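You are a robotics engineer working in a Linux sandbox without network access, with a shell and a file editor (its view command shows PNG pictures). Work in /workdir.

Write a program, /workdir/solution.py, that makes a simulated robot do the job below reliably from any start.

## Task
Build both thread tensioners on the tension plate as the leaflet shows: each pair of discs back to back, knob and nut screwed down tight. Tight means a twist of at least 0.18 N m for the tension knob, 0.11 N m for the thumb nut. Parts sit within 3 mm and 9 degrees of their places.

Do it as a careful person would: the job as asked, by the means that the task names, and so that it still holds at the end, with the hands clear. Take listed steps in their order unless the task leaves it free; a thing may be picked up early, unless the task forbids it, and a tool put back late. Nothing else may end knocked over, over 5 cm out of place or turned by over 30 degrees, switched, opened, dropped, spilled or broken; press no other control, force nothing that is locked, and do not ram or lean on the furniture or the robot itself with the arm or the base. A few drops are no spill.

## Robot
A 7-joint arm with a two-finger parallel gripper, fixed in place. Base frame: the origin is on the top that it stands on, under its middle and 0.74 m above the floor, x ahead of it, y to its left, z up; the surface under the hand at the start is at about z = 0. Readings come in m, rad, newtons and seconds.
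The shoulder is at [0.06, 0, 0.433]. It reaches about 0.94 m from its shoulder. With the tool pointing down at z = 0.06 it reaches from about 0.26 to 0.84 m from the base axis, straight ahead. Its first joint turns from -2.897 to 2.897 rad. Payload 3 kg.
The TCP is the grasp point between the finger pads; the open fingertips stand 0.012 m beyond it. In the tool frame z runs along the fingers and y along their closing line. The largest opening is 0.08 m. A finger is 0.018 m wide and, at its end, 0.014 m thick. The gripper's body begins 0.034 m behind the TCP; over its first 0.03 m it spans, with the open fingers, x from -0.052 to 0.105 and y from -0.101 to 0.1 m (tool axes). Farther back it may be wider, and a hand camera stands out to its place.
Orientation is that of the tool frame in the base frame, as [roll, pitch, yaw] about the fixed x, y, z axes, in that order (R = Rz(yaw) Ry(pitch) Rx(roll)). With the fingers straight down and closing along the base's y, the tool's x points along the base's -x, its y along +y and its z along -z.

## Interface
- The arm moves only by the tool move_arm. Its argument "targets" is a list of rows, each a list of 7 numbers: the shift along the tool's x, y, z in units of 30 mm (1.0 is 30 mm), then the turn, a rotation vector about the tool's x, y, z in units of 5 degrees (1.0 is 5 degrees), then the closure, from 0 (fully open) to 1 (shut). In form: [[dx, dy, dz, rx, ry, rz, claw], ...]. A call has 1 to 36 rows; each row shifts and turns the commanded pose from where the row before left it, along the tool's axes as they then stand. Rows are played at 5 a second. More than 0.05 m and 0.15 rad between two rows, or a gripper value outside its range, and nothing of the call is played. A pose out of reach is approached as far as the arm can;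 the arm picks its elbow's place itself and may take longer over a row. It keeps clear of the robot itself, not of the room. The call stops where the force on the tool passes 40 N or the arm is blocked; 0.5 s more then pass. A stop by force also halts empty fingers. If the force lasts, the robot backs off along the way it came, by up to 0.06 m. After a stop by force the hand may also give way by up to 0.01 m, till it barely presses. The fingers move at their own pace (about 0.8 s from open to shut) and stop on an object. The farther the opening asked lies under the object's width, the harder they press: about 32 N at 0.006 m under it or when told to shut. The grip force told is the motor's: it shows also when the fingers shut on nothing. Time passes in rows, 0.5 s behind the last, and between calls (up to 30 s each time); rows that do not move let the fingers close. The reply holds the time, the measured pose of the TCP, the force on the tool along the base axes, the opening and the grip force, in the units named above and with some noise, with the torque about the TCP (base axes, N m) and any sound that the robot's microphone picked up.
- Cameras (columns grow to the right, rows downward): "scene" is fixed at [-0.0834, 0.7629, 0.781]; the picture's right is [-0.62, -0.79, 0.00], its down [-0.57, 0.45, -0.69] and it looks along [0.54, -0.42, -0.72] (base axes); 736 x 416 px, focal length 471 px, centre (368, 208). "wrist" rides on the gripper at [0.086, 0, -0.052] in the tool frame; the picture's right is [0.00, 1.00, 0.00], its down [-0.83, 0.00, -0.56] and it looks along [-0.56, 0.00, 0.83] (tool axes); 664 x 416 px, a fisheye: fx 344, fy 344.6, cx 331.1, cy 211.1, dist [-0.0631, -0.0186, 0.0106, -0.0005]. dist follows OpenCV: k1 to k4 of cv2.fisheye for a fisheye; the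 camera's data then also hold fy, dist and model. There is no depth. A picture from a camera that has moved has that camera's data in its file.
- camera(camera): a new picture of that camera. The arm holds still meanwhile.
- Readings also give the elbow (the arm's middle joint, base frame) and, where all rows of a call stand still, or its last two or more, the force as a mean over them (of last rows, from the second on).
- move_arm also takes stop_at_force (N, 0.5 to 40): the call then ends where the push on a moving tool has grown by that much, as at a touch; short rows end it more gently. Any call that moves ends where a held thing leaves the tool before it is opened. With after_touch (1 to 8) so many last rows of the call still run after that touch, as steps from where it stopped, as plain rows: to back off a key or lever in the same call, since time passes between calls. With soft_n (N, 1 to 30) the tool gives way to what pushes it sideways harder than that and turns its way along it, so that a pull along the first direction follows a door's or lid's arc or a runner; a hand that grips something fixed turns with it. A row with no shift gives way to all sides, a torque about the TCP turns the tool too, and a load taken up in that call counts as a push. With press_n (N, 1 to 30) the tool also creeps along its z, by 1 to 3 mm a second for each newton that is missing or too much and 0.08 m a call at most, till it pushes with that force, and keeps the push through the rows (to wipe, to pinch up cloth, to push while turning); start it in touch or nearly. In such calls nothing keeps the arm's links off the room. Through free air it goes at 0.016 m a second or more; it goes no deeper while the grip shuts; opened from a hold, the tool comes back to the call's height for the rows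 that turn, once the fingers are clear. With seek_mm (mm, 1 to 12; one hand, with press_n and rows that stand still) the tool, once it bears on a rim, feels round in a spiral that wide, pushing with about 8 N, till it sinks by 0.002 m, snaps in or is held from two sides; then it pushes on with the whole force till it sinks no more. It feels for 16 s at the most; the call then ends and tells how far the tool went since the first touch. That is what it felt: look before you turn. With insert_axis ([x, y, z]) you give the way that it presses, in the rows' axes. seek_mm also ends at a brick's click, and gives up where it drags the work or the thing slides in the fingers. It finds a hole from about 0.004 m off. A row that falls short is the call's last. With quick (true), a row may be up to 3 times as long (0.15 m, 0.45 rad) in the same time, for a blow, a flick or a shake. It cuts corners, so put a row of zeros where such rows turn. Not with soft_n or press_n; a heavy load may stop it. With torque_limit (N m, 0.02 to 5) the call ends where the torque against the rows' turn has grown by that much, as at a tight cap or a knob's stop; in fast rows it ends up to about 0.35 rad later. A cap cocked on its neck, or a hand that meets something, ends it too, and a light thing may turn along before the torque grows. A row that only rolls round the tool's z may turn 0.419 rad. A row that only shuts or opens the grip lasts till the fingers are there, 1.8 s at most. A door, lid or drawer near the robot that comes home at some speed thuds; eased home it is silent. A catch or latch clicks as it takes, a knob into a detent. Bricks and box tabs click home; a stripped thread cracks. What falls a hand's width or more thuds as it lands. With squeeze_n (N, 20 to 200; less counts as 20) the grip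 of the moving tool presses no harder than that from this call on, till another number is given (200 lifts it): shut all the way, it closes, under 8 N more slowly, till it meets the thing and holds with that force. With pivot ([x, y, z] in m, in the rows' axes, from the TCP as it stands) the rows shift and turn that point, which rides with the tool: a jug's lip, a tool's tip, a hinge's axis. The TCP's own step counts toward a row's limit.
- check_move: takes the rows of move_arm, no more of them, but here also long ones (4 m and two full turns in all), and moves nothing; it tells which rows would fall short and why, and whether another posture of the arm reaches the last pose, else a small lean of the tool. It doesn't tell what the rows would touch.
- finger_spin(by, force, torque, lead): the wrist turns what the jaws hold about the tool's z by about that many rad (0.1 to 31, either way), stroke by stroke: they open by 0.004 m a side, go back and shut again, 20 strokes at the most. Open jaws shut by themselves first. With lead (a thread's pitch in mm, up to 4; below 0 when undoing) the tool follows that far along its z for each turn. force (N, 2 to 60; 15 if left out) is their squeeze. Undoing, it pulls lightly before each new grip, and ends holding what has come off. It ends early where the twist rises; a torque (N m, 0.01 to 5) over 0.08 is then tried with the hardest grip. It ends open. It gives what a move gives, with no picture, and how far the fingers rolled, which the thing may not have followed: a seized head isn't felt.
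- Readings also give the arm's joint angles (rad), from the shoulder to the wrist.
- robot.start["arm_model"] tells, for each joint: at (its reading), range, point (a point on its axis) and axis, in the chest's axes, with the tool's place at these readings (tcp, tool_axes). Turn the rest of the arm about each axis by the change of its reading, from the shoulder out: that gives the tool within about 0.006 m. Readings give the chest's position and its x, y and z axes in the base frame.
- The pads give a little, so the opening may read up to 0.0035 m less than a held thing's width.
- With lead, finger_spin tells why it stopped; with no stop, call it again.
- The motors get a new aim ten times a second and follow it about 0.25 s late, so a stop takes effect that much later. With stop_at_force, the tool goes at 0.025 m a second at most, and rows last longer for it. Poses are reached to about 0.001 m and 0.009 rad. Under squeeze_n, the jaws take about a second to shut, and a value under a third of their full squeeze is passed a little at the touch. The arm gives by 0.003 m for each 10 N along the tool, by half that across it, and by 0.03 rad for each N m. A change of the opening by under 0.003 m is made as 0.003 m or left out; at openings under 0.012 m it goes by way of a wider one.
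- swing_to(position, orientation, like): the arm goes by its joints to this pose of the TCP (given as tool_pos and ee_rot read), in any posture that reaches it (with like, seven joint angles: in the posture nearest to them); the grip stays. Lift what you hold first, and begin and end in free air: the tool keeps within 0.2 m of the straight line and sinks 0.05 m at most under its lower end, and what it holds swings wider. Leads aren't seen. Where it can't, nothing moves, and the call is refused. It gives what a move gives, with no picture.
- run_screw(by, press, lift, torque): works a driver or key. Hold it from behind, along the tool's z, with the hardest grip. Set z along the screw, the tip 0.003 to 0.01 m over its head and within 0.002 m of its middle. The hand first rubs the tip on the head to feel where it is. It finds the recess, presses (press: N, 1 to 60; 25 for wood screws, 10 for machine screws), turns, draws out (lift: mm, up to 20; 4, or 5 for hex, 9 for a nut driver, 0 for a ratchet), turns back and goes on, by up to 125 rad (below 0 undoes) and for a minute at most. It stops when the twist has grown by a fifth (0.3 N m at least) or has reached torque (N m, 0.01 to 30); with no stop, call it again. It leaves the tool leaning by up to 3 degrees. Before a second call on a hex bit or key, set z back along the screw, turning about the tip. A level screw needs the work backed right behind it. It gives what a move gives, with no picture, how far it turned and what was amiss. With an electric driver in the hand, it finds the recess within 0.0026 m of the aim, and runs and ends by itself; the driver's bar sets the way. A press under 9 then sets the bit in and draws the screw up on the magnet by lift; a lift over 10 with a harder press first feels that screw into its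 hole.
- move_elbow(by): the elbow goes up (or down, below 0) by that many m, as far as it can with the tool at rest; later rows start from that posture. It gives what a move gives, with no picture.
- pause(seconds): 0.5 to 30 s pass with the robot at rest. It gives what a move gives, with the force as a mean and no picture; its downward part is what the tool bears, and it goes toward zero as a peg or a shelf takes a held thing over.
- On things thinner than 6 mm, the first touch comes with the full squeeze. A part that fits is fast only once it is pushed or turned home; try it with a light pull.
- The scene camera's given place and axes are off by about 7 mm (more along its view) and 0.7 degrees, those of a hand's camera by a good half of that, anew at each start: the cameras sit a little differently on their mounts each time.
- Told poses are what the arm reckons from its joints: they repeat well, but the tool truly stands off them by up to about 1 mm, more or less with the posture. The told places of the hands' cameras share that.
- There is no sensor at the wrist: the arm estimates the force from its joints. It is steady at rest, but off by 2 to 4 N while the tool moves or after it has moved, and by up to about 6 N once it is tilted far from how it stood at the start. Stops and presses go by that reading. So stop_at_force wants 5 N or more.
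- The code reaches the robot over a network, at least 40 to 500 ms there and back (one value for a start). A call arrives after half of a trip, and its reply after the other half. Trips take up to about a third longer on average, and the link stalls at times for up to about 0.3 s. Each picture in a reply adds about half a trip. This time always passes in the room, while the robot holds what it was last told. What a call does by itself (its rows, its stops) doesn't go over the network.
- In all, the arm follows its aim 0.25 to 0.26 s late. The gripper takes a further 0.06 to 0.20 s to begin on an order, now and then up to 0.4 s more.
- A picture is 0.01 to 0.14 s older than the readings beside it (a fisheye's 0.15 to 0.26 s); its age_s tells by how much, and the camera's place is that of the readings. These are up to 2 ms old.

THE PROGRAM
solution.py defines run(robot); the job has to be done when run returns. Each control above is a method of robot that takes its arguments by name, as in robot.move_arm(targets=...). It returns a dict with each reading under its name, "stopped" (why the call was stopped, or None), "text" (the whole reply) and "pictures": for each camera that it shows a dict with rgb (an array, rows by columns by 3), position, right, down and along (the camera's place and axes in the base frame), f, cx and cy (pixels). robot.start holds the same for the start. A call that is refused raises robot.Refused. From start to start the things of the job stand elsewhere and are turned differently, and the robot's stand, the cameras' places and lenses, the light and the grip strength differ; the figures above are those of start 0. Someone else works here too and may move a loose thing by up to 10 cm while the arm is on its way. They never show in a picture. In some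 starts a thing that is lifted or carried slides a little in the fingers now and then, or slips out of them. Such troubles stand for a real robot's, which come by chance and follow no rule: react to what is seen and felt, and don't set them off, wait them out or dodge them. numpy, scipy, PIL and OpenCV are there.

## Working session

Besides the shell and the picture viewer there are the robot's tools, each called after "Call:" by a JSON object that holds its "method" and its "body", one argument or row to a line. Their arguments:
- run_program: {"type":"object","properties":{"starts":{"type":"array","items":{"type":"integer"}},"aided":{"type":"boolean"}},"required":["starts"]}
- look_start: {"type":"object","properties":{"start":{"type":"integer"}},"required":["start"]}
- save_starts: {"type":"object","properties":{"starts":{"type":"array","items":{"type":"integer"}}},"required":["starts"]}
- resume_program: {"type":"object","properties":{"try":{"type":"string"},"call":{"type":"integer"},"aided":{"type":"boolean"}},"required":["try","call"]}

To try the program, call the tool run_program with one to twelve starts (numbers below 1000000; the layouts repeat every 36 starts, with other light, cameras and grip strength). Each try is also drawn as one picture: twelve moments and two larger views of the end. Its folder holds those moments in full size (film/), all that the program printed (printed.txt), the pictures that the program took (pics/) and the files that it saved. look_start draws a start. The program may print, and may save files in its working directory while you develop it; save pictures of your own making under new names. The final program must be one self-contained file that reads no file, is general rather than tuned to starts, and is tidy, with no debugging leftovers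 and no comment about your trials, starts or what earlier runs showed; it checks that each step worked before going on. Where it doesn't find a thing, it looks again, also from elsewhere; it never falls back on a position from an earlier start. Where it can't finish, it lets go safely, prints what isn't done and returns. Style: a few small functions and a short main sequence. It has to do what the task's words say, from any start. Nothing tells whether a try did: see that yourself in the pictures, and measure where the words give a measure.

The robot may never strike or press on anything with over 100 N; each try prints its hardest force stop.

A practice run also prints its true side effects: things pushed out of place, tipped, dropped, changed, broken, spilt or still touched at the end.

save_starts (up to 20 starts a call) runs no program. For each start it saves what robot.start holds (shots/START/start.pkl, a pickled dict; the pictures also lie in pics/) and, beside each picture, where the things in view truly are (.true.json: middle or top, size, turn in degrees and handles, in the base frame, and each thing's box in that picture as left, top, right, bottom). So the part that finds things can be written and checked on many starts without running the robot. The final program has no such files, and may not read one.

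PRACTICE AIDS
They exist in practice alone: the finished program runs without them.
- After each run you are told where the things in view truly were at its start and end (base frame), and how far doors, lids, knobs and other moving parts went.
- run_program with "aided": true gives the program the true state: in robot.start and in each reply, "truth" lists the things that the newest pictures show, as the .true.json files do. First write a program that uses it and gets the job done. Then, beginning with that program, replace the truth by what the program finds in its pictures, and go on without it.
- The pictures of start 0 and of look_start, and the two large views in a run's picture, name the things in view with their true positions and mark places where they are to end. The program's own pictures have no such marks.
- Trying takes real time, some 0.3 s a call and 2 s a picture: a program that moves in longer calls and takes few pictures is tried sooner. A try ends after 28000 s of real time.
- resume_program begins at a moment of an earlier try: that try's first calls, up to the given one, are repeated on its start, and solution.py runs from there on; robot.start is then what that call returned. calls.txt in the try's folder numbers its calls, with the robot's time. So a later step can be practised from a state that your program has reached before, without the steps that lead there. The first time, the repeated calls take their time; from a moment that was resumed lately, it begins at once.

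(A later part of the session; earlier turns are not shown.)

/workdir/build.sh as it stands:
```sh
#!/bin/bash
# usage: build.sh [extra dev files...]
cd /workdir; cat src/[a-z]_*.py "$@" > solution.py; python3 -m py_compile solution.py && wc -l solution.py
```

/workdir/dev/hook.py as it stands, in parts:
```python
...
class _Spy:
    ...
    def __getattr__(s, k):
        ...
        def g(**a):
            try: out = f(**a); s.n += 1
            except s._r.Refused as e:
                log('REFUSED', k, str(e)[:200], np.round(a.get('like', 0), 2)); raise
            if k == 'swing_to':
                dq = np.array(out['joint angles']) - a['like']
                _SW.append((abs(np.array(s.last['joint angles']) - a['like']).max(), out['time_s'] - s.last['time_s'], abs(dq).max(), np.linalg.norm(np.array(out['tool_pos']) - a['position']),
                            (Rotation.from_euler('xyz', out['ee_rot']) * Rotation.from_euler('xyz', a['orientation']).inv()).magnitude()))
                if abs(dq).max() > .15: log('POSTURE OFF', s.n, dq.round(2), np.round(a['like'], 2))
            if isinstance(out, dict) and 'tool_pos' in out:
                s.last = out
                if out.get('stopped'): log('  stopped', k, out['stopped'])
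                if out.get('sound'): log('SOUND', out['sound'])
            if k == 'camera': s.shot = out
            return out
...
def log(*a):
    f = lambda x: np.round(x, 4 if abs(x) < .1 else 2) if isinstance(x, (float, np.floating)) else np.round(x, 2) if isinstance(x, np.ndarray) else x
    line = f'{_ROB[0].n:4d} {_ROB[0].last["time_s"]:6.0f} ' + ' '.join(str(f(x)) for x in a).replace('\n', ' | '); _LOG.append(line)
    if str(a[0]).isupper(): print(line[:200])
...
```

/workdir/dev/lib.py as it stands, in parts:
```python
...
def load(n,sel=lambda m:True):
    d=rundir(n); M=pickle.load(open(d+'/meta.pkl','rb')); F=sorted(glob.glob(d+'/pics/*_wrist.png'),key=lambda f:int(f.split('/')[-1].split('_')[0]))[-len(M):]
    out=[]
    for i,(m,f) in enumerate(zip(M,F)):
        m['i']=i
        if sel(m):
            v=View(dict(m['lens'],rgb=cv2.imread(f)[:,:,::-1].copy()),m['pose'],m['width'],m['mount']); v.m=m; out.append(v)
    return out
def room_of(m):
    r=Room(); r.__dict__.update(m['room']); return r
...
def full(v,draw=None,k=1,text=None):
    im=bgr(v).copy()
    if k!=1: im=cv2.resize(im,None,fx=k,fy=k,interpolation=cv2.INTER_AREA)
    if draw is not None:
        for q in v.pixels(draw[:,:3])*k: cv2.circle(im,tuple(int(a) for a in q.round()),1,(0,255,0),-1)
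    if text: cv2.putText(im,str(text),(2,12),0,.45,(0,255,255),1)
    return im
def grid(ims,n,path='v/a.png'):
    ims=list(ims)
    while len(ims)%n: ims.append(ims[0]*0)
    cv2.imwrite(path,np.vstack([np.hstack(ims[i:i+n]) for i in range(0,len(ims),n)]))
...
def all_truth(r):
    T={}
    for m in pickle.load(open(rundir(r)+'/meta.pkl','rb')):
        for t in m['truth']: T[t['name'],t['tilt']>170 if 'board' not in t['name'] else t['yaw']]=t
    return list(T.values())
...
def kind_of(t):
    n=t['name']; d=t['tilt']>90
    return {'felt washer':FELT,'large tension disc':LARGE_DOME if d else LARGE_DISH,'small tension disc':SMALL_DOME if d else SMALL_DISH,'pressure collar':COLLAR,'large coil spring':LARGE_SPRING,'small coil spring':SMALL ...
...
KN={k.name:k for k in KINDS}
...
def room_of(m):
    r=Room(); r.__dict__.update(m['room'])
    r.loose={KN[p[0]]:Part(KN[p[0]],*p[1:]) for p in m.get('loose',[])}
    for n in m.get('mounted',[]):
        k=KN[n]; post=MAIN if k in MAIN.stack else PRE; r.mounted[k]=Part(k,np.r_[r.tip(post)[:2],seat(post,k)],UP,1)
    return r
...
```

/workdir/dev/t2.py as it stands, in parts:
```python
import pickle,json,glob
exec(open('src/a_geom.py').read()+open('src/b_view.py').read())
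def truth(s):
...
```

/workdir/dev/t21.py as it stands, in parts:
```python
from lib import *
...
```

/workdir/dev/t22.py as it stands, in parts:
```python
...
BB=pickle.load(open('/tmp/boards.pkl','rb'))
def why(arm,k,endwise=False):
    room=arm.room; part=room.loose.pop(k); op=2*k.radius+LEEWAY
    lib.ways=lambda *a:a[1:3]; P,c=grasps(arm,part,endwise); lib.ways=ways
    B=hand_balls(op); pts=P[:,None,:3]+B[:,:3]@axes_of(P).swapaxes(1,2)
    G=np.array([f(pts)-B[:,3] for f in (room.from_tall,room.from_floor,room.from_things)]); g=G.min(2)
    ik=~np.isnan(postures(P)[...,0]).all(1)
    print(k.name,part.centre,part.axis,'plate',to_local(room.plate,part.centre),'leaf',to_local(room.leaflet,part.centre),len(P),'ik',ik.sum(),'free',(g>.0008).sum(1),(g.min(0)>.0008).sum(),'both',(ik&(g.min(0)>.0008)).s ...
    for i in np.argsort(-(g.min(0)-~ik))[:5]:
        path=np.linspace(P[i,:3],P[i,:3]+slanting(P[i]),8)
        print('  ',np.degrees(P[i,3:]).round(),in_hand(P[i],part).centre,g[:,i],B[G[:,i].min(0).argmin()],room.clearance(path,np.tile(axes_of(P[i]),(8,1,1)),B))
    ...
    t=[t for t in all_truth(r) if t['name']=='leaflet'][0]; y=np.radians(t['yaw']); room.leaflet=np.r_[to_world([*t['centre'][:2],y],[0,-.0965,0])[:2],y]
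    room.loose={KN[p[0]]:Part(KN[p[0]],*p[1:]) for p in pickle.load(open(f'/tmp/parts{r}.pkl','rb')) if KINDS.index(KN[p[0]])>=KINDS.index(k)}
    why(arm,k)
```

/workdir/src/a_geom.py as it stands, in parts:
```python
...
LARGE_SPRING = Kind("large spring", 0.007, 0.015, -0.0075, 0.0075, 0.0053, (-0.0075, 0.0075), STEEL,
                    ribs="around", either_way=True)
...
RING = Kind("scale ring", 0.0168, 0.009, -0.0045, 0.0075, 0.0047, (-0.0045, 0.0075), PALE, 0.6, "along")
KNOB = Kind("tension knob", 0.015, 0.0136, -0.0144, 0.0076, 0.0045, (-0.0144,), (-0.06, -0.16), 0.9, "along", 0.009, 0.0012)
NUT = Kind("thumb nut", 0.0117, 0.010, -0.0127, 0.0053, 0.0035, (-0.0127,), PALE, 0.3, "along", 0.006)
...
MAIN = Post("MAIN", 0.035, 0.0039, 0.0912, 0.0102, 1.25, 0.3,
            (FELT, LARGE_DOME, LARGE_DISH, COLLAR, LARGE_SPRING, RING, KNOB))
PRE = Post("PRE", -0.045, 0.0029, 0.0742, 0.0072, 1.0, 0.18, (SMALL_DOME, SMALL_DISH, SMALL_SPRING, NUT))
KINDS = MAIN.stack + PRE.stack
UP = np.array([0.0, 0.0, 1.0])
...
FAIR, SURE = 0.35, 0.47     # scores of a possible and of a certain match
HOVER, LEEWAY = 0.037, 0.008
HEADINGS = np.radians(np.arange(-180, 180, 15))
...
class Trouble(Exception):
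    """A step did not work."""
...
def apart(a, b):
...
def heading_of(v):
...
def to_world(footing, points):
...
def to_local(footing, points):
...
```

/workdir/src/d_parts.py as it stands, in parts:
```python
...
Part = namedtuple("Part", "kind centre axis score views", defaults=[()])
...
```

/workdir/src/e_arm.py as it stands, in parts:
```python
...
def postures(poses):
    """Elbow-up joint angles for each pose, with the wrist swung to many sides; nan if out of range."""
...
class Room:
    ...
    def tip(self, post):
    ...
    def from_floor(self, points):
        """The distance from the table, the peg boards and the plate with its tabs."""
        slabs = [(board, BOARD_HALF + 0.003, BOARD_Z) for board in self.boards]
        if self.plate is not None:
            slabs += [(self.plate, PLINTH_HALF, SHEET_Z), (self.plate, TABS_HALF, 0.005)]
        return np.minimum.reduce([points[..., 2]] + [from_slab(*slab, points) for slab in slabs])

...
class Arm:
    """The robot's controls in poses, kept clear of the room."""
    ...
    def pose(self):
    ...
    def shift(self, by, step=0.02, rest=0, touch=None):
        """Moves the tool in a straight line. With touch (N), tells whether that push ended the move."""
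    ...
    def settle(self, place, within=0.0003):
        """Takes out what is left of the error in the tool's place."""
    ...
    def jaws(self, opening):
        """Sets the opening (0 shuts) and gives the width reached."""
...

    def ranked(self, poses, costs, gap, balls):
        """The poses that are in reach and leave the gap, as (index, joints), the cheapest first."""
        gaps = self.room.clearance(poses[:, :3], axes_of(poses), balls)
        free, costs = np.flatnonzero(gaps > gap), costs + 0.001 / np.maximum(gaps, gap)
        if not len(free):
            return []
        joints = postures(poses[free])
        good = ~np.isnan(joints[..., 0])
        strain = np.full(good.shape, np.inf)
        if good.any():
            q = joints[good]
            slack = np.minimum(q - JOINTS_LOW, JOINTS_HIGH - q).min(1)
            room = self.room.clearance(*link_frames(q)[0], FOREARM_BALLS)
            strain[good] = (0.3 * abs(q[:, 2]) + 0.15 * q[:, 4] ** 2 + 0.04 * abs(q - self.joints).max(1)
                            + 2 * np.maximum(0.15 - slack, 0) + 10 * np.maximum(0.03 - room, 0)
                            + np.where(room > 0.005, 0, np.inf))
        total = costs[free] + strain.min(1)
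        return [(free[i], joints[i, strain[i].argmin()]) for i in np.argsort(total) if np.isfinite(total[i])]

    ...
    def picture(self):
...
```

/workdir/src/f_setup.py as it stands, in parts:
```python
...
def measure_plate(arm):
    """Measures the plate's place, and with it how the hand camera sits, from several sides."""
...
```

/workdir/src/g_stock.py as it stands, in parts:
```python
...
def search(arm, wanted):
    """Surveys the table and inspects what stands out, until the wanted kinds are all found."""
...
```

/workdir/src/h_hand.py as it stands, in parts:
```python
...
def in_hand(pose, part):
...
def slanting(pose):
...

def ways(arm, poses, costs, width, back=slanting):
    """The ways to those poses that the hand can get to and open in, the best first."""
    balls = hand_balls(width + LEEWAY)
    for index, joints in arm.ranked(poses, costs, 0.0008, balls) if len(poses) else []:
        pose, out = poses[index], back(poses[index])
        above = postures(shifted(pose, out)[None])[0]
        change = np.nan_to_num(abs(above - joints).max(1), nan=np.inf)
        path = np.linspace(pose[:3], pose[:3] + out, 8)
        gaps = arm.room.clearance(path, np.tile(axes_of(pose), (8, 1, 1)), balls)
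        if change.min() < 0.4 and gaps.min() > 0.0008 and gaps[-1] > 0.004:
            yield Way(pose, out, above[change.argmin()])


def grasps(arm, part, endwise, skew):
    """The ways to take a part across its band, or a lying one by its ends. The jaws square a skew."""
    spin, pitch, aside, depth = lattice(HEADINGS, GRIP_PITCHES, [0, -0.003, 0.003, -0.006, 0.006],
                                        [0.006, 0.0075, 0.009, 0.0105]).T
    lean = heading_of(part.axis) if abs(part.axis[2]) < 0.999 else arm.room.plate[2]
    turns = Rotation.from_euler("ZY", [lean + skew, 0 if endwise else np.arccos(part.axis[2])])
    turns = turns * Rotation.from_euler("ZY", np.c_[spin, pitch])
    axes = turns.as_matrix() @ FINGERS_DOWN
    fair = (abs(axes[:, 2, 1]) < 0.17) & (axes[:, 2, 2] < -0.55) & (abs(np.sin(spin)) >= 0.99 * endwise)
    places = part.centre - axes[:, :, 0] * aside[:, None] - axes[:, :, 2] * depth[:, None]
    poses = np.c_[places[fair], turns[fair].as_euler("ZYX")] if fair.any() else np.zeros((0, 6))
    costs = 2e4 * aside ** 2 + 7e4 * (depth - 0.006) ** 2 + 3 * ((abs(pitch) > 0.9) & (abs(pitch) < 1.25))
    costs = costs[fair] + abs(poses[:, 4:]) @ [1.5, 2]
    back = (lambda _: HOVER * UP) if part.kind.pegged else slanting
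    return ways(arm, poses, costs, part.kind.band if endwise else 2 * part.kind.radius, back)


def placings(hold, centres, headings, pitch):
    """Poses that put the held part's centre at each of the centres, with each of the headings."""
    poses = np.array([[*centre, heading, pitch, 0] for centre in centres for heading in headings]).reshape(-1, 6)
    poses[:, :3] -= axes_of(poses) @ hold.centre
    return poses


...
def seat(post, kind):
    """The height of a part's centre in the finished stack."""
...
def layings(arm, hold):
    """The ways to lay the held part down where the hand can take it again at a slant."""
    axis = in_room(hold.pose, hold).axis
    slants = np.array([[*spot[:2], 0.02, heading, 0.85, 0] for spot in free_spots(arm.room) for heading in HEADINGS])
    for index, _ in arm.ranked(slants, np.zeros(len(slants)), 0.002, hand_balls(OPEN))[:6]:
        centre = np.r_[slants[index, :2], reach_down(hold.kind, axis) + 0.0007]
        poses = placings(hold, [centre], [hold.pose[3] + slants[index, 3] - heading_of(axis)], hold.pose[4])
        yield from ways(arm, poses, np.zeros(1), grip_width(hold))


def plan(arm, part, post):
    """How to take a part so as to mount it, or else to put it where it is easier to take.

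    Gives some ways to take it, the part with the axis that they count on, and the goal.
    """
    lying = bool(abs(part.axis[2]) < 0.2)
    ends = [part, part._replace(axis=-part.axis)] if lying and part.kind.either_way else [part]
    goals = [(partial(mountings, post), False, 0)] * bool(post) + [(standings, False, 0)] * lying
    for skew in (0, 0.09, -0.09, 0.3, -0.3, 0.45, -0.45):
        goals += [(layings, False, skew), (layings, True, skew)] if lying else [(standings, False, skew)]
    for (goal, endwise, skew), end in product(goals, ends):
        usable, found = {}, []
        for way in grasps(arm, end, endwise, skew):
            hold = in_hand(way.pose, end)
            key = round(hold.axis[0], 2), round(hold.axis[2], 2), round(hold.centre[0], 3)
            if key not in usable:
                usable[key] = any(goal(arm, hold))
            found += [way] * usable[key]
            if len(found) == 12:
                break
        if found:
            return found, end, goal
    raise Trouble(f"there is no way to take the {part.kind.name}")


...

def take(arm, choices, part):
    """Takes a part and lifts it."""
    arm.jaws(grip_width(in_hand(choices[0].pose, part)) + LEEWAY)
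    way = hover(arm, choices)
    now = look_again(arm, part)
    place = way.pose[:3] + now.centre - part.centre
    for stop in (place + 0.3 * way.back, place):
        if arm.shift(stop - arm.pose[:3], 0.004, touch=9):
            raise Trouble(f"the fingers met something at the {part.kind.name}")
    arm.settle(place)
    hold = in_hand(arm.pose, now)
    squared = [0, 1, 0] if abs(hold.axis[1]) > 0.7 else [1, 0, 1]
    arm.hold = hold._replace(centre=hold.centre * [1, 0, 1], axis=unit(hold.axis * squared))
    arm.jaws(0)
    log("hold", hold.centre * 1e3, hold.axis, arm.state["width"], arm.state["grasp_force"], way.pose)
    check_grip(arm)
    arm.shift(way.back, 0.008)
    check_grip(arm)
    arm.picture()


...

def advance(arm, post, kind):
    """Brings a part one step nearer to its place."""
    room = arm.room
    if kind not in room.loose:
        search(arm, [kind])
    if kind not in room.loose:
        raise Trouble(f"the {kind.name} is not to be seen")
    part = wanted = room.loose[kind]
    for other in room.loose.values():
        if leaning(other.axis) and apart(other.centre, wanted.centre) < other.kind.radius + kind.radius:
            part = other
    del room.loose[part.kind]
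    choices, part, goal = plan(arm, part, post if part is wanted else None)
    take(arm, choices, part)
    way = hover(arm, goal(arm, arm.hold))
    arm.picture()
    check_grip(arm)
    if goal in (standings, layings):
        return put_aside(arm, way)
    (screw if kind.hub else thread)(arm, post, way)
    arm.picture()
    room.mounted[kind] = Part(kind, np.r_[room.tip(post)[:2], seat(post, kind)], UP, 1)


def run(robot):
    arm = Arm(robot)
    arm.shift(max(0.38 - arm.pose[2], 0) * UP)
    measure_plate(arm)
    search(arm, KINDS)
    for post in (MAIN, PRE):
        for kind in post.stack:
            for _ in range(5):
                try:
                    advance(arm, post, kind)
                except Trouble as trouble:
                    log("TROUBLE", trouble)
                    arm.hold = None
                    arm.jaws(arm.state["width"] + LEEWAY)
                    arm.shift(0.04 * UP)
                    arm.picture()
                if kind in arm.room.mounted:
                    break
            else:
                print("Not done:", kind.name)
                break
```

```bash
cd /workdir && sed -i 's/def why(arm,k,endwise=False)/def why(arm,k,endwise=False,skew=0)/; s/grasps(arm,part,endwise)/grasps(arm,part,endwise,skew)/g; s/\[:5\]:/[:3]:/' dev/t22.py && cat > dev/t23.py <<'E'
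from t22 import *
ims=[]
for r,k in (('15:13',LARGE_SPRING),('15:18',KNOB)):
    V=load(r,lambda m:m['tag'][0]=='near' and kind_of(m['tag'][1])==k); arm=Arm(FakeRobot); arm.room=room=room_of(V[-1].m); room.boards=BB[r]
    t=[t for t in all_truth(r) if t['name']=='leaflet'][0]; y=np.radians(t['yaw']); room.leaflet=np.r_[to_world([*t['centre'][:2],y],[0,-.0965,0])[:2],y]
    room.loose={KN[p[0]]:Part(KN[p[0]],*p[1:]) for p in pickle.load(open(f'/tmp/parts{r}.pkl','rb')) if KINDS.index(KN[p[0]])>=KINDS.index(k)}
    part=room.loose[k]; ims+=[full(v) for v in V]
    for q in MAIN.stack[:MAIN.stack.index(k)]: room.mounted[q]=Part(q,np.r_[room.tip(MAIN)[:2],seat(MAIN,q)],UP,1)
    for sk in ((.3,-.3,.45,-.45) if k is not KNOB else (0,.09,-.09)): room.loose[k]=part; why(arm,k,False,sk)
grid(ims,2)
E
python3 dev/t23.py | cut -c1-220
```

```text
large spring [0.6448 0.5828 0.007 ] [-0.4498  0.8931 -0.0057] plate [-0.3436 -0.1397  0.007 ] leaf [-0.3557 -0.3454  0.007 ] 280 ik 0 free [280  15 271] 15 both 0 0 0
   [134.  50.   0.] [-0.006  -0.      0.0105] [0.3326 0.0027 0.0258] [0.    0.025 0.012 0.   ] [0.0027 0.0062 0.0098 0.0145 0.0194 0.0245 0.0297 0.0348]
   [134.  45.   0.] [-0.006   0.      0.0105] [0.3228 0.0022 0.0249] [0.    0.025 0.012 0.   ] [0.0022 0.0063 0.0099 0.0145 0.0195 0.0245 0.0297 0.0349]
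   [-46.  30.  -0.] [-0.006  0.     0.009] [0.2284 0.0019 0.009 ] [-0.0092 -0.025   0.012   0.    ] [0.0019 0.0006 0.0051 0.0102 0.0153 0.0204 0.0223 0.0233]
large spring [0.6448 0.5828 0.007 ] [-0.4498  0.8931 -0.0057] plate [-0.3436 -0.1397  0.007 ] leaf [-0.3557 -0.3454  0.007 ] 280 ik 0 free [280  10 273] 10 both 0 0 0
   [100.  50.  -0.] [-0.006   0.      0.0105] [0.3321 0.0027 0.023 ] [ 0.    -0.018  0.012  0.   ] [0.0027 0.0054 0.0091 0.0139 0.0189 0.024  0.0291 0.0343]
   [100.  45.  -0.] [-0.006   0.      0.0105] [0.3214 0.0022 0.0221] [ 0.    -0.018  0.012  0.   ] [0.0022 0.0055 0.0092 0.0139 0.0189 0.024  0.0292 0.0344]
   [100.  54.   0.] [-0.006  -0.      0.0105] [0.3406 0.0018 0.0238] [-0.046 -0.018 -0.05   0.008] [0.0018 0.0053 0.0091 0.0138 0.0188 0.024  0.0291 0.0343]
large spring [0.6448 0.5828 0.007 ] [-0.4498  0.8931 -0.0057] plate [-0.3436 -0.1397  0.007 ] leaf [-0.3557 -0.3454  0.007 ] 280 ik 0 free [280   0 280] 0 both 0 0 0
   [143.  30.   0.] [-0.006  -0.      0.0105] [0.2987 0.0008 0.0211] [0.    0.018 0.012 0.   ] [0.0008 0.003  0.0075 0.0126 0.0178 0.023  0.0282 0.0308]
   [143.  45.   0.] [-0.006   0.      0.0105] [0.3242 0.0008 0.0229] [-0.0092  0.025   0.012   0.    ] [0.0008 0.0027 0.007  0.0121 0.0173 0.0224 0.0276 0.0328]
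   [143.  50.   0.] [-0.006   0.      0.0105] [0.3332 0.0005 0.0241] [-0.0092  0.025   0.012   0.    ] [0.0005 0.0026 0.0069 0.012  0.0171 0.0223 0.0274 0.0326]
large spring [0.6448 0.5828 0.007 ] [-0.4498  0.8931 -0.0057] plate [-0.3436 -0.1397  0.007 ] leaf [-0.3557 -0.3454  0.007 ] 280 ik 0 free [280   0 265] 0 both 0 0 0
   [91. 30. -0.] [-0.006  -0.      0.0105] [0.2947 0.0007 0.0171] [-0.0092 -0.025   0.012   0.    ] [0.0007 0.0023 0.0071 0.0123 0.0175 0.0227 0.0253 0.0267]
   [91. 50.  0.] [-0.003   0.      0.0105] [0.3342 0.0004 0.022 ] [ 0.    -0.018  0.012  0.   ] [0.0004 0.0035 0.0062 0.0107 0.0156 0.0207 0.0258 0.031 ]
   [91. 45. -0.] [-0.003  -0.      0.0105] [0.3242 0.0001 0.0213] [ 0.    -0.018  0.012  0.   ] [0.0001 0.0037 0.0064 0.011  0.016  0.021  0.0262 0.0313]
tension knob [0.1576 0.1698 0.0144] [0. 0. 1.] plate [ 0.0549 -0.1274  0.0144] leaf [ 0.0259 -0.2525  0.0144] 5760 ik 5495 free [ 391 3826 4139] 0 both 0 0 0
   [90. 50.  0.] [ 0.006  -0.      0.0105] [ 0.0004 -0.0011  0.0016] [-0.009 -0.09  -0.047  0.013] [-0.0011 -0.0014 -0.0055 -0.0073 -0.0054 -0.0032 -0.0038 -0.0068]
   [90. 50.  0.] [ 0.003  -0.      0.0105] [-0.0017  0.0012  0.0029] [ 0.     0.078 -0.078  0.028] [-0.0017 -0.0037 -0.0084 -0.0095 -0.0073 -0.0051 -0.0063 -0.0096]
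   [90. 50.  0.] [0.006 0.    0.009] [-0.0006 -0.0021  0.0023] [-0.009 -0.09  -0.047  0.013] [-0.0021 -0.0005 -0.005  -0.0078 -0.0065 -0.0043 -0.003  -0.0069]
tension knob [0.1576 0.1698 0.0144] [0. 0. 1.] plate [ 0.0549 -0.1274  0.0144] leaf [ 0.0259 -0.2525  0.0144] 5760 ik 5553 free [ 382 3808 4163] 0 both 0 0 0
   [80. 50.  0.] [-0.      0.      0.0105] [-0.0013  0.0035 -0.0013] [-0.065  0.    -0.125  0.035] [-0.0013 -0.0058 -0.0085 -0.0069 -0.0048 -0.0037 -0.0072 -0.0064]
   [-25.  44.   0.] [0.003 0.    0.006] [ 0.0009 -0.0015  0.0001] [-0.046  0.018 -0.05   0.008] [-0.0015 -0.0033 -0.0042 -0.0045 -0.0064 -0.0084 -0.0103 -0.007 ]
   [-25.  44.   0.] [0.    0.    0.006] [-0.0015  0.0005  0.0022] [ 0.009 -0.09  -0.047  0.013] [-0.0015 -0.0053 -0.0067 -0.0051 -0.0043 -0.0063 -0.0082 -0.0049]
tension knob [0.1576 0.1698 0.0144] [0. 0. 1.] plate [ 0.0549 -0.1274  0.0144] leaf [ 0.0259 -0.2525  0.0144] 5760 ik 5517 free [ 384 3824 4237] 0 both 0 0 0
   [85. 50. -0.] [ 0.     -0.      0.0105] [-0.0014  0.0035 -0.0013] [ 0.     0.026 -0.078  0.028] [-0.0014 -0.006  -0.0103 -0.0097 -0.0076 -0.0054 -0.0084 -0.0087]
   [-20.  37.   0.] [ 0.003  -0.      0.0075] [-0.0013 -0.0014 -0.0014] [ 0.     0.    -0.13   0.052] [-0.0014 -0.0027 -0.0027 -0.0006  0.0014  0.003   0.0041  0.0025]
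   [-20.  37.   0.] [0.003 0.    0.009] [-0.0015 -0.0015 -0.0018] [ 0.     0.    -0.13   0.052] [-0.0018 -0.0024 -0.0031  0.0006  0.0023  0.0038  0.0033  0.0032]
```

View /workdir/v/a.png

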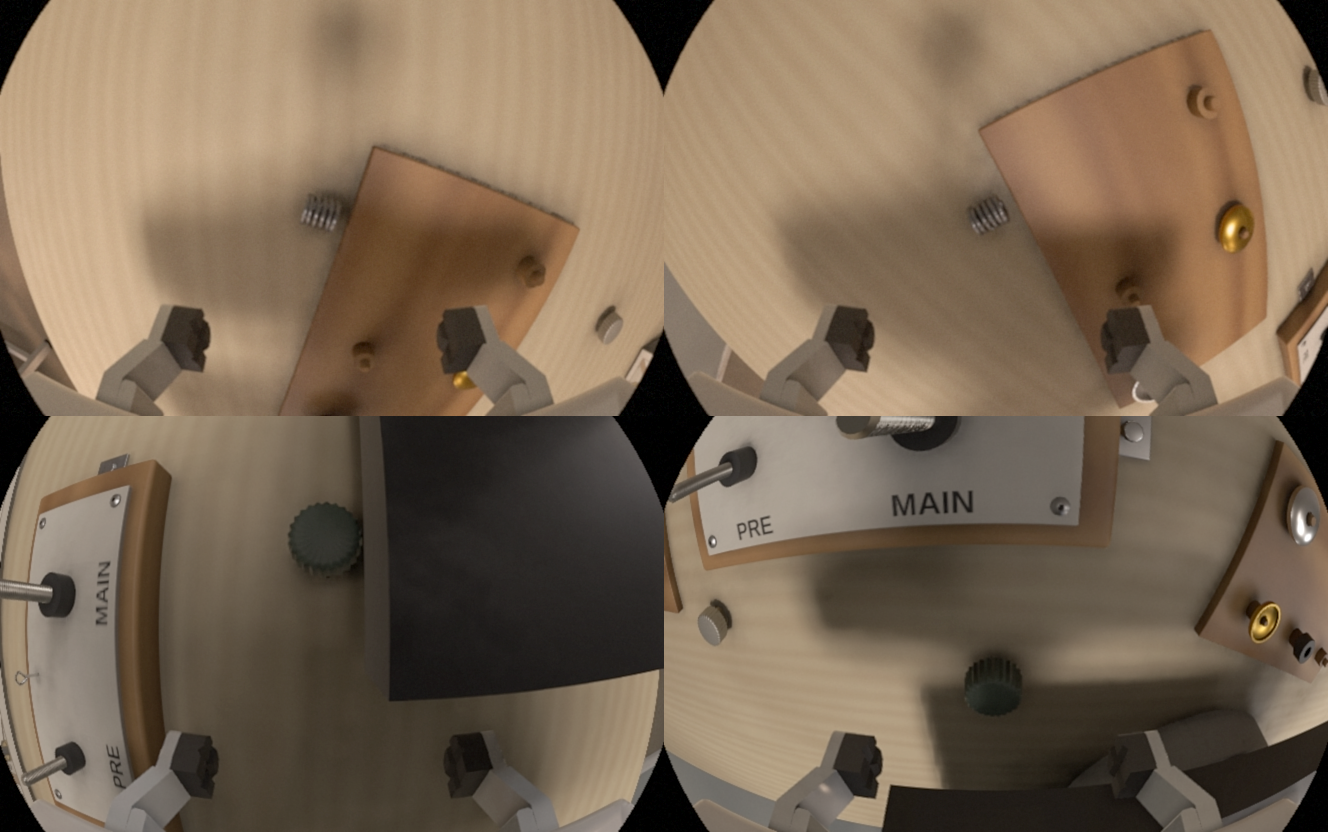

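```bash
cd /workdir && cat > dev/ed.py <<'E'
def sub(f,a,b):
    f='/workdir/'+f; s=open(f).read(); assert a in s,(f,a); open(f,'w').write(s.replace(a,b))
def between(f,a,b,new):
    f='/workdir/'+f; s=open(f).read(); i=s.index(a); j=s.index(b,i) if b else len(s); open(f,'w').write(s[:i]+new+s[j:])
E
python3 - <<'E'
import sys; sys.path.insert(0,'dev')
from ed import *
f='src/h_hand.py'
sub(f,"(abs(axes[:, 2, 1]) < 0.17)","(abs(axes[:, 2, 1]) < 0.27)")
sub(f,"@ [1.5, 2]","@ [1.5, 4]")
sub('src/e_arm.py',"BOARD_HALF + 0.003","BOARD_HALF + 0.0015")
sub(f,'''def placings(hold, centres, headings, pitch):''','''def placings(hold, centres, headings, pitch, roll=0):''')
sub(f,"heading, pitch, 0] for centre","heading, pitch, roll] for centre")
sub(f,"heading_of(axis)], hold.pose[4])","heading_of(axis)], *hold.pose[4:])")
between(f,'def advance','    take(arm, choices','''def advance(arm, post, kind, mount=True):
    """Brings a part one step nearer to its place."""
    room = arm.room
    if kind not in room.loose:
        search(arm, [kind])
    if kind not in room.loose:
        raise Trouble(f"the {kind.name} is not to be seen")
    part = room.loose.pop(kind)
    covers = any(apart(other.centre, part.centre) < other.kind.radius + kind.radius for other in room.loose.values())
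    try:
        choices, part, goal = plan(arm, part, None if covers and not mount else post)
    finally:
        room.loose[kind] = part
    if not mount and goal not in (standings, layings):
        return
    del room.loose[kind]
''')
between(f,'def run(',None,'''def attempt(arm, *args):
    try:
        advance(arm, *args)
    except Trouble as trouble:
        log("TROUBLE", trouble)
        arm.hold = None
        arm.jaws(arm.state["width"] + LEEWAY)
        arm.shift(slanting(arm.pose))
        arm.picture()


def run(robot):
    arm = Arm(robot)
    arm.shift(max(0.38 - arm.pose[2], 0) * UP)
    measure_plate(arm)
    search(arm, KINDS)
    for post, kind in ((MAIN, RING), (MAIN, KNOB), (PRE, NUT)):
        attempt(arm, post, kind, False)
    for post in (MAIN, PRE):
        for kind in post.stack:
            for _ in range(5):
                attempt(arm, post, kind)
                if kind in arm.room.mounted:
                    break
            else:
                print("Not done:", kind.name)
                break
''')
E
export OMP_NUM_THREADS=1 OPENBLAS_NUM_THREADS=1; timeout 570 python3 dev/t19.py 15:13 13:8; ./build.sh dev/hook.py
```

```text
13:8 1 9 large spring  pitch -21 rel 70 [3. 9.]; scale ring  pitch 3 rel 10 [-3.  10.5]
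15:13 1 10 large spring NONE
1353 solution.py
```

```bash
cd /workdir && cat > dev/t23.py <<'E'
from t22 import *
r,k='15:13',LARGE_SPRING
V=load(r,lambda m:m['i']==12); arm=Arm(FakeRobot); arm.room=room=room_of(V[-1].m); room.boards=BB[r]
room.loose={KN[p[0]]:Part(KN[p[0]],*p[1:]) for p in pickle.load(open(f'/tmp/parts{r}.pkl','rb')) if KINDS.index(KN[p[0]])>=KINDS.index(k)}
part=room.loose[k]; print([to_local(b,part.centre) for b in room.boards],np.degrees([b[2] for b in room.boards]))
for h in range(-135,-60,15): print(h,[int((~np.isnan(postures(np.array([[*part.centre[:2],.016,np.radians(h),np.radians(p),0]]))[...,0])).sum()) for p in range(0,56,5)])
for sk in (0,-.3,-.45,-.6): room.loose[k]=part._replace(axis=-part.axis); why(arm,k,False,sk)
E
python3 dev/t23.py | cut -c1-220
```

```text
[array([0.0661, 0.0782, 0.007 ]), array([0.4689, 0.4072, 0.007 ])] [27.6667 16.8934]
-135 [0, 0, 0, 0, 0, 5, 5, 5, 6, 6, 7, 0]
-120 [0, 0, 0, 0, 0, 3, 3, 3, 4, 2, 1, 1]
-105 [0, 0, 0, 0, 0, 0, 0, 0, 1, 1, 2, 0]
-90 [0, 0, 0, 0, 0, 0, 0, 0, 1, 1, 1, 0]
-75 [0, 0, 0, 0, 0, 0, 0, 0, 0, 0, 0, 0]
large spring [0.6448 0.5828 0.007 ] [ 0.4498 -0.8931  0.0057] plate [-0.3436 -0.1397  0.007 ] leaf [-0.3549 -0.3481  0.007 ] 840 ik 0 free [840  69 400] 58 both 0 0 0
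   [117.   0.   0.] [ 0.006  -0.      0.0105] [0.2542 0.0054 0.0275] [-0.0092  0.011   0.012   0.    ] [0.0054 0.0086 0.0115 0.0157 0.0204 0.0253 0.0304 0.0345]
   [-63.  -0.   0.] [-0.006   0.      0.0105] [0.2822 0.0054 0.0275] [0.0092 0.011  0.012  0.    ] [0.0054 0.0086 0.0115 0.0157 0.0204 0.0253 0.0304 0.0345]
   [-63.  -0.   0.] [-0.003  -0.      0.0105] [0.2797 0.0051 0.0276] [-0.0092  0.025   0.012   0.    ] [0.0051 0.0058 0.0096 0.0144 0.0194 0.0245 0.0297 0.0316]
large spring [0.6448 0.5828 0.007 ] [ 0.4498 -0.8931  0.0057] plate [-0.3436 -0.1397  0.007 ] leaf [-0.3549 -0.3481  0.007 ] 840 ik 151 free [840  20 423] 17 both 0 0 0
   [-76.  14.  15.] [-0.006  -0.      0.0105] [ 0.268  -0.0016  0.0171] [-0.0092 -0.025   0.012   0.    ] [-0.0016  0.0036  0.0088  0.014   0.0181  0.0217  0.0256  0.0265]
   [-72.  29.  17.] [-0.006  -0.      0.0105] [ 0.2323 -0.0022  0.0099] [-0.0092 -0.025   0.012   0.    ] [-0.0022  0.0028  0.0079  0.0128  0.0158  0.019   0.0219  0.0225]
   [-76.  14.  15.] [-0.003   0.      0.0105] [ 0.2654 -0.0024  0.0155] [-0.0092 -0.025   0.012   0.    ] [-0.0024  0.0028  0.008   0.012   0.0156  0.0193  0.0235  0.0237]
large spring [0.6448 0.5828 0.007 ] [ 0.4498 -0.8931  0.0057] plate [-0.3436 -0.1397  0.007 ] leaf [-0.3549 -0.3481  0.007 ] 840 ik 234 free [840   0 409] 0 both 0 0 0
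   [-89.  45.   0.] [-0.006 -0.     0.009] [0.2098 0.0003 0.0001] [ 0.     0.027 -0.026  0.012] [ 0.0001 -0.0005  0.0044  0.009   0.0097  0.0133  0.0151  0.0167]
   [-89.  45.   0.] [-0.006  -0.      0.0105] [ 0.2088 -0.0006  0.0012] [-0.0092  0.025   0.012   0.    ] [-0.0006  0.0006  0.0055  0.0093  0.0102  0.0127  0.0162  0.0157]
   [-89.  45.   0.] [-0.003  0.     0.009] [ 0.2079 -0.0016 -0.002 ] [ 0.     0.027 -0.026  0.012] [-0.002  -0.0026  0.0023  0.0072  0.0103  0.0116  0.013   0.0146]
large spring [0.6448 0.5828 0.007 ] [ 0.4498 -0.8931  0.0057] plate [-0.3436 -0.1397  0.007 ] leaf [-0.3549 -0.3481  0.007 ] 840 ik 256 free [840   0 379] 0 both 0 0 0
   [-98.  45.   0.] [-0.006  0.     0.006] [ 0.2233 -0.0012 -0.002 ] [ 0.     0.027 -0.026  0.012] [-0.002  -0.0026 -0.0029  0.0014  0.0063  0.0112  0.013   0.0151]
   [-98.  45.   0.] [-0.006   0.      0.0075] [ 0.2225 -0.002  -0.0021] [-0.046 -0.018 -0.05   0.008] [-0.0021 -0.0027 -0.0024  0.0025  0.0074  0.0111  0.014   0.0141]
   [-89.  29.  17.] [-0.006  -0.      0.0105] [ 0.2578 -0.0022  0.002 ] [-0.0092 -0.025   0.012   0.    ] [-0.0022  0.0028  0.0079  0.013   0.0161  0.0186  0.0178  0.0204]
```

```bash
cd /workdir && python3 - <<'E'
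import sys; sys.path.insert(0,'dev')
from ed import *
f='src/h_hand.py'
sub(f,"def ways(arm, poses, costs, width, back=slanting):","def ways(arm, poses, costs, width, back=slanting, gap=CLEAR):")
sub(f,"costs, 0.0008, balls)","costs, gap, balls)")
sub(f,"gaps.min() > 0.0008","gaps.min() > gap")
sub(f,"def grasps(arm, part, endwise, skew):","def grasps(arm, part, endwise=False, skew=0, gap=CLEAR):")
sub(f,"else 2 * part.kind.radius, back)","else 2 * part.kind.radius, back, gap)")
between(f,"    goals = [(partial","        usable, found",'''    options = [(partial(mountings, post),)] * bool(post) + [(standings,)] * lying
    options += [(layings if lying else standings, endwise, skew, gap) for gap in (CLEAR, -CLEAR)
                for skew in (0, 0.09, -0.09, 0.3, -0.3, 0.45, -0.45) for endwise in (False, True)[:1 + lying]]
    for (goal, *manner), end in product(options, ends):
''')
sub(f,"grasps(arm, end, endwise, skew)","grasps(arm, end, *manner)")
sub('src/e_arm.py',"costs + 0.001 / np.maximum(gaps, gap)","costs + 0.001 / np.maximum(gaps - min(gap - CLEAR, 0), CLEAR)")
sub('src/a_geom.py',"HOVER, LEEWAY = 0.037, 0.008","HOVER, LEEWAY, CLEAR = 0.037, 0.008, 0.0008")
between(f,"    for stop in (place + 0.3","    hold = in_hand(arm.pose, now)",'''    touched = any(arm.shift(stop - arm.pose[:3], 0.004, touch=9) for stop in (place + 0.3 * way.back, place))
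    if not touched:
        arm.settle(place)
    else:
        log("TOUCHED", (arm.pose[:3] - place) * 1e3, arm.state["force"])
        if np.linalg.norm(arm.pose[:3] - place) > 0.003:
            raise Trouble(f"the fingers met something at the {part.kind.name}")
''')
sub('dev/hook.py',"if abs(dq).max() > .15: log('POSTURE OFF'","if abs(dq).max() > .3: log('posture off'")
sub('dev/hook.py',"log('REFUSED'","log('refused'")
E
export OMP_NUM_THREADS=1 OPENBLAS_NUM_THREADS=1; timeout 570 python3 dev/t19.py 15:13 13:8; ./build.sh dev/hook.py
```

```text
13:8 1 9 large spring  pitch -21 rel 70 [3. 9.]; scale ring  pitch 3 rel 10 [-3.  10.5]
15:13 1 12 large spring layings pitch 45 rel -45 [-6.  9.]; large spring  pitch 45 rel -45 [-6.   7.5]
1356 solution.py
```

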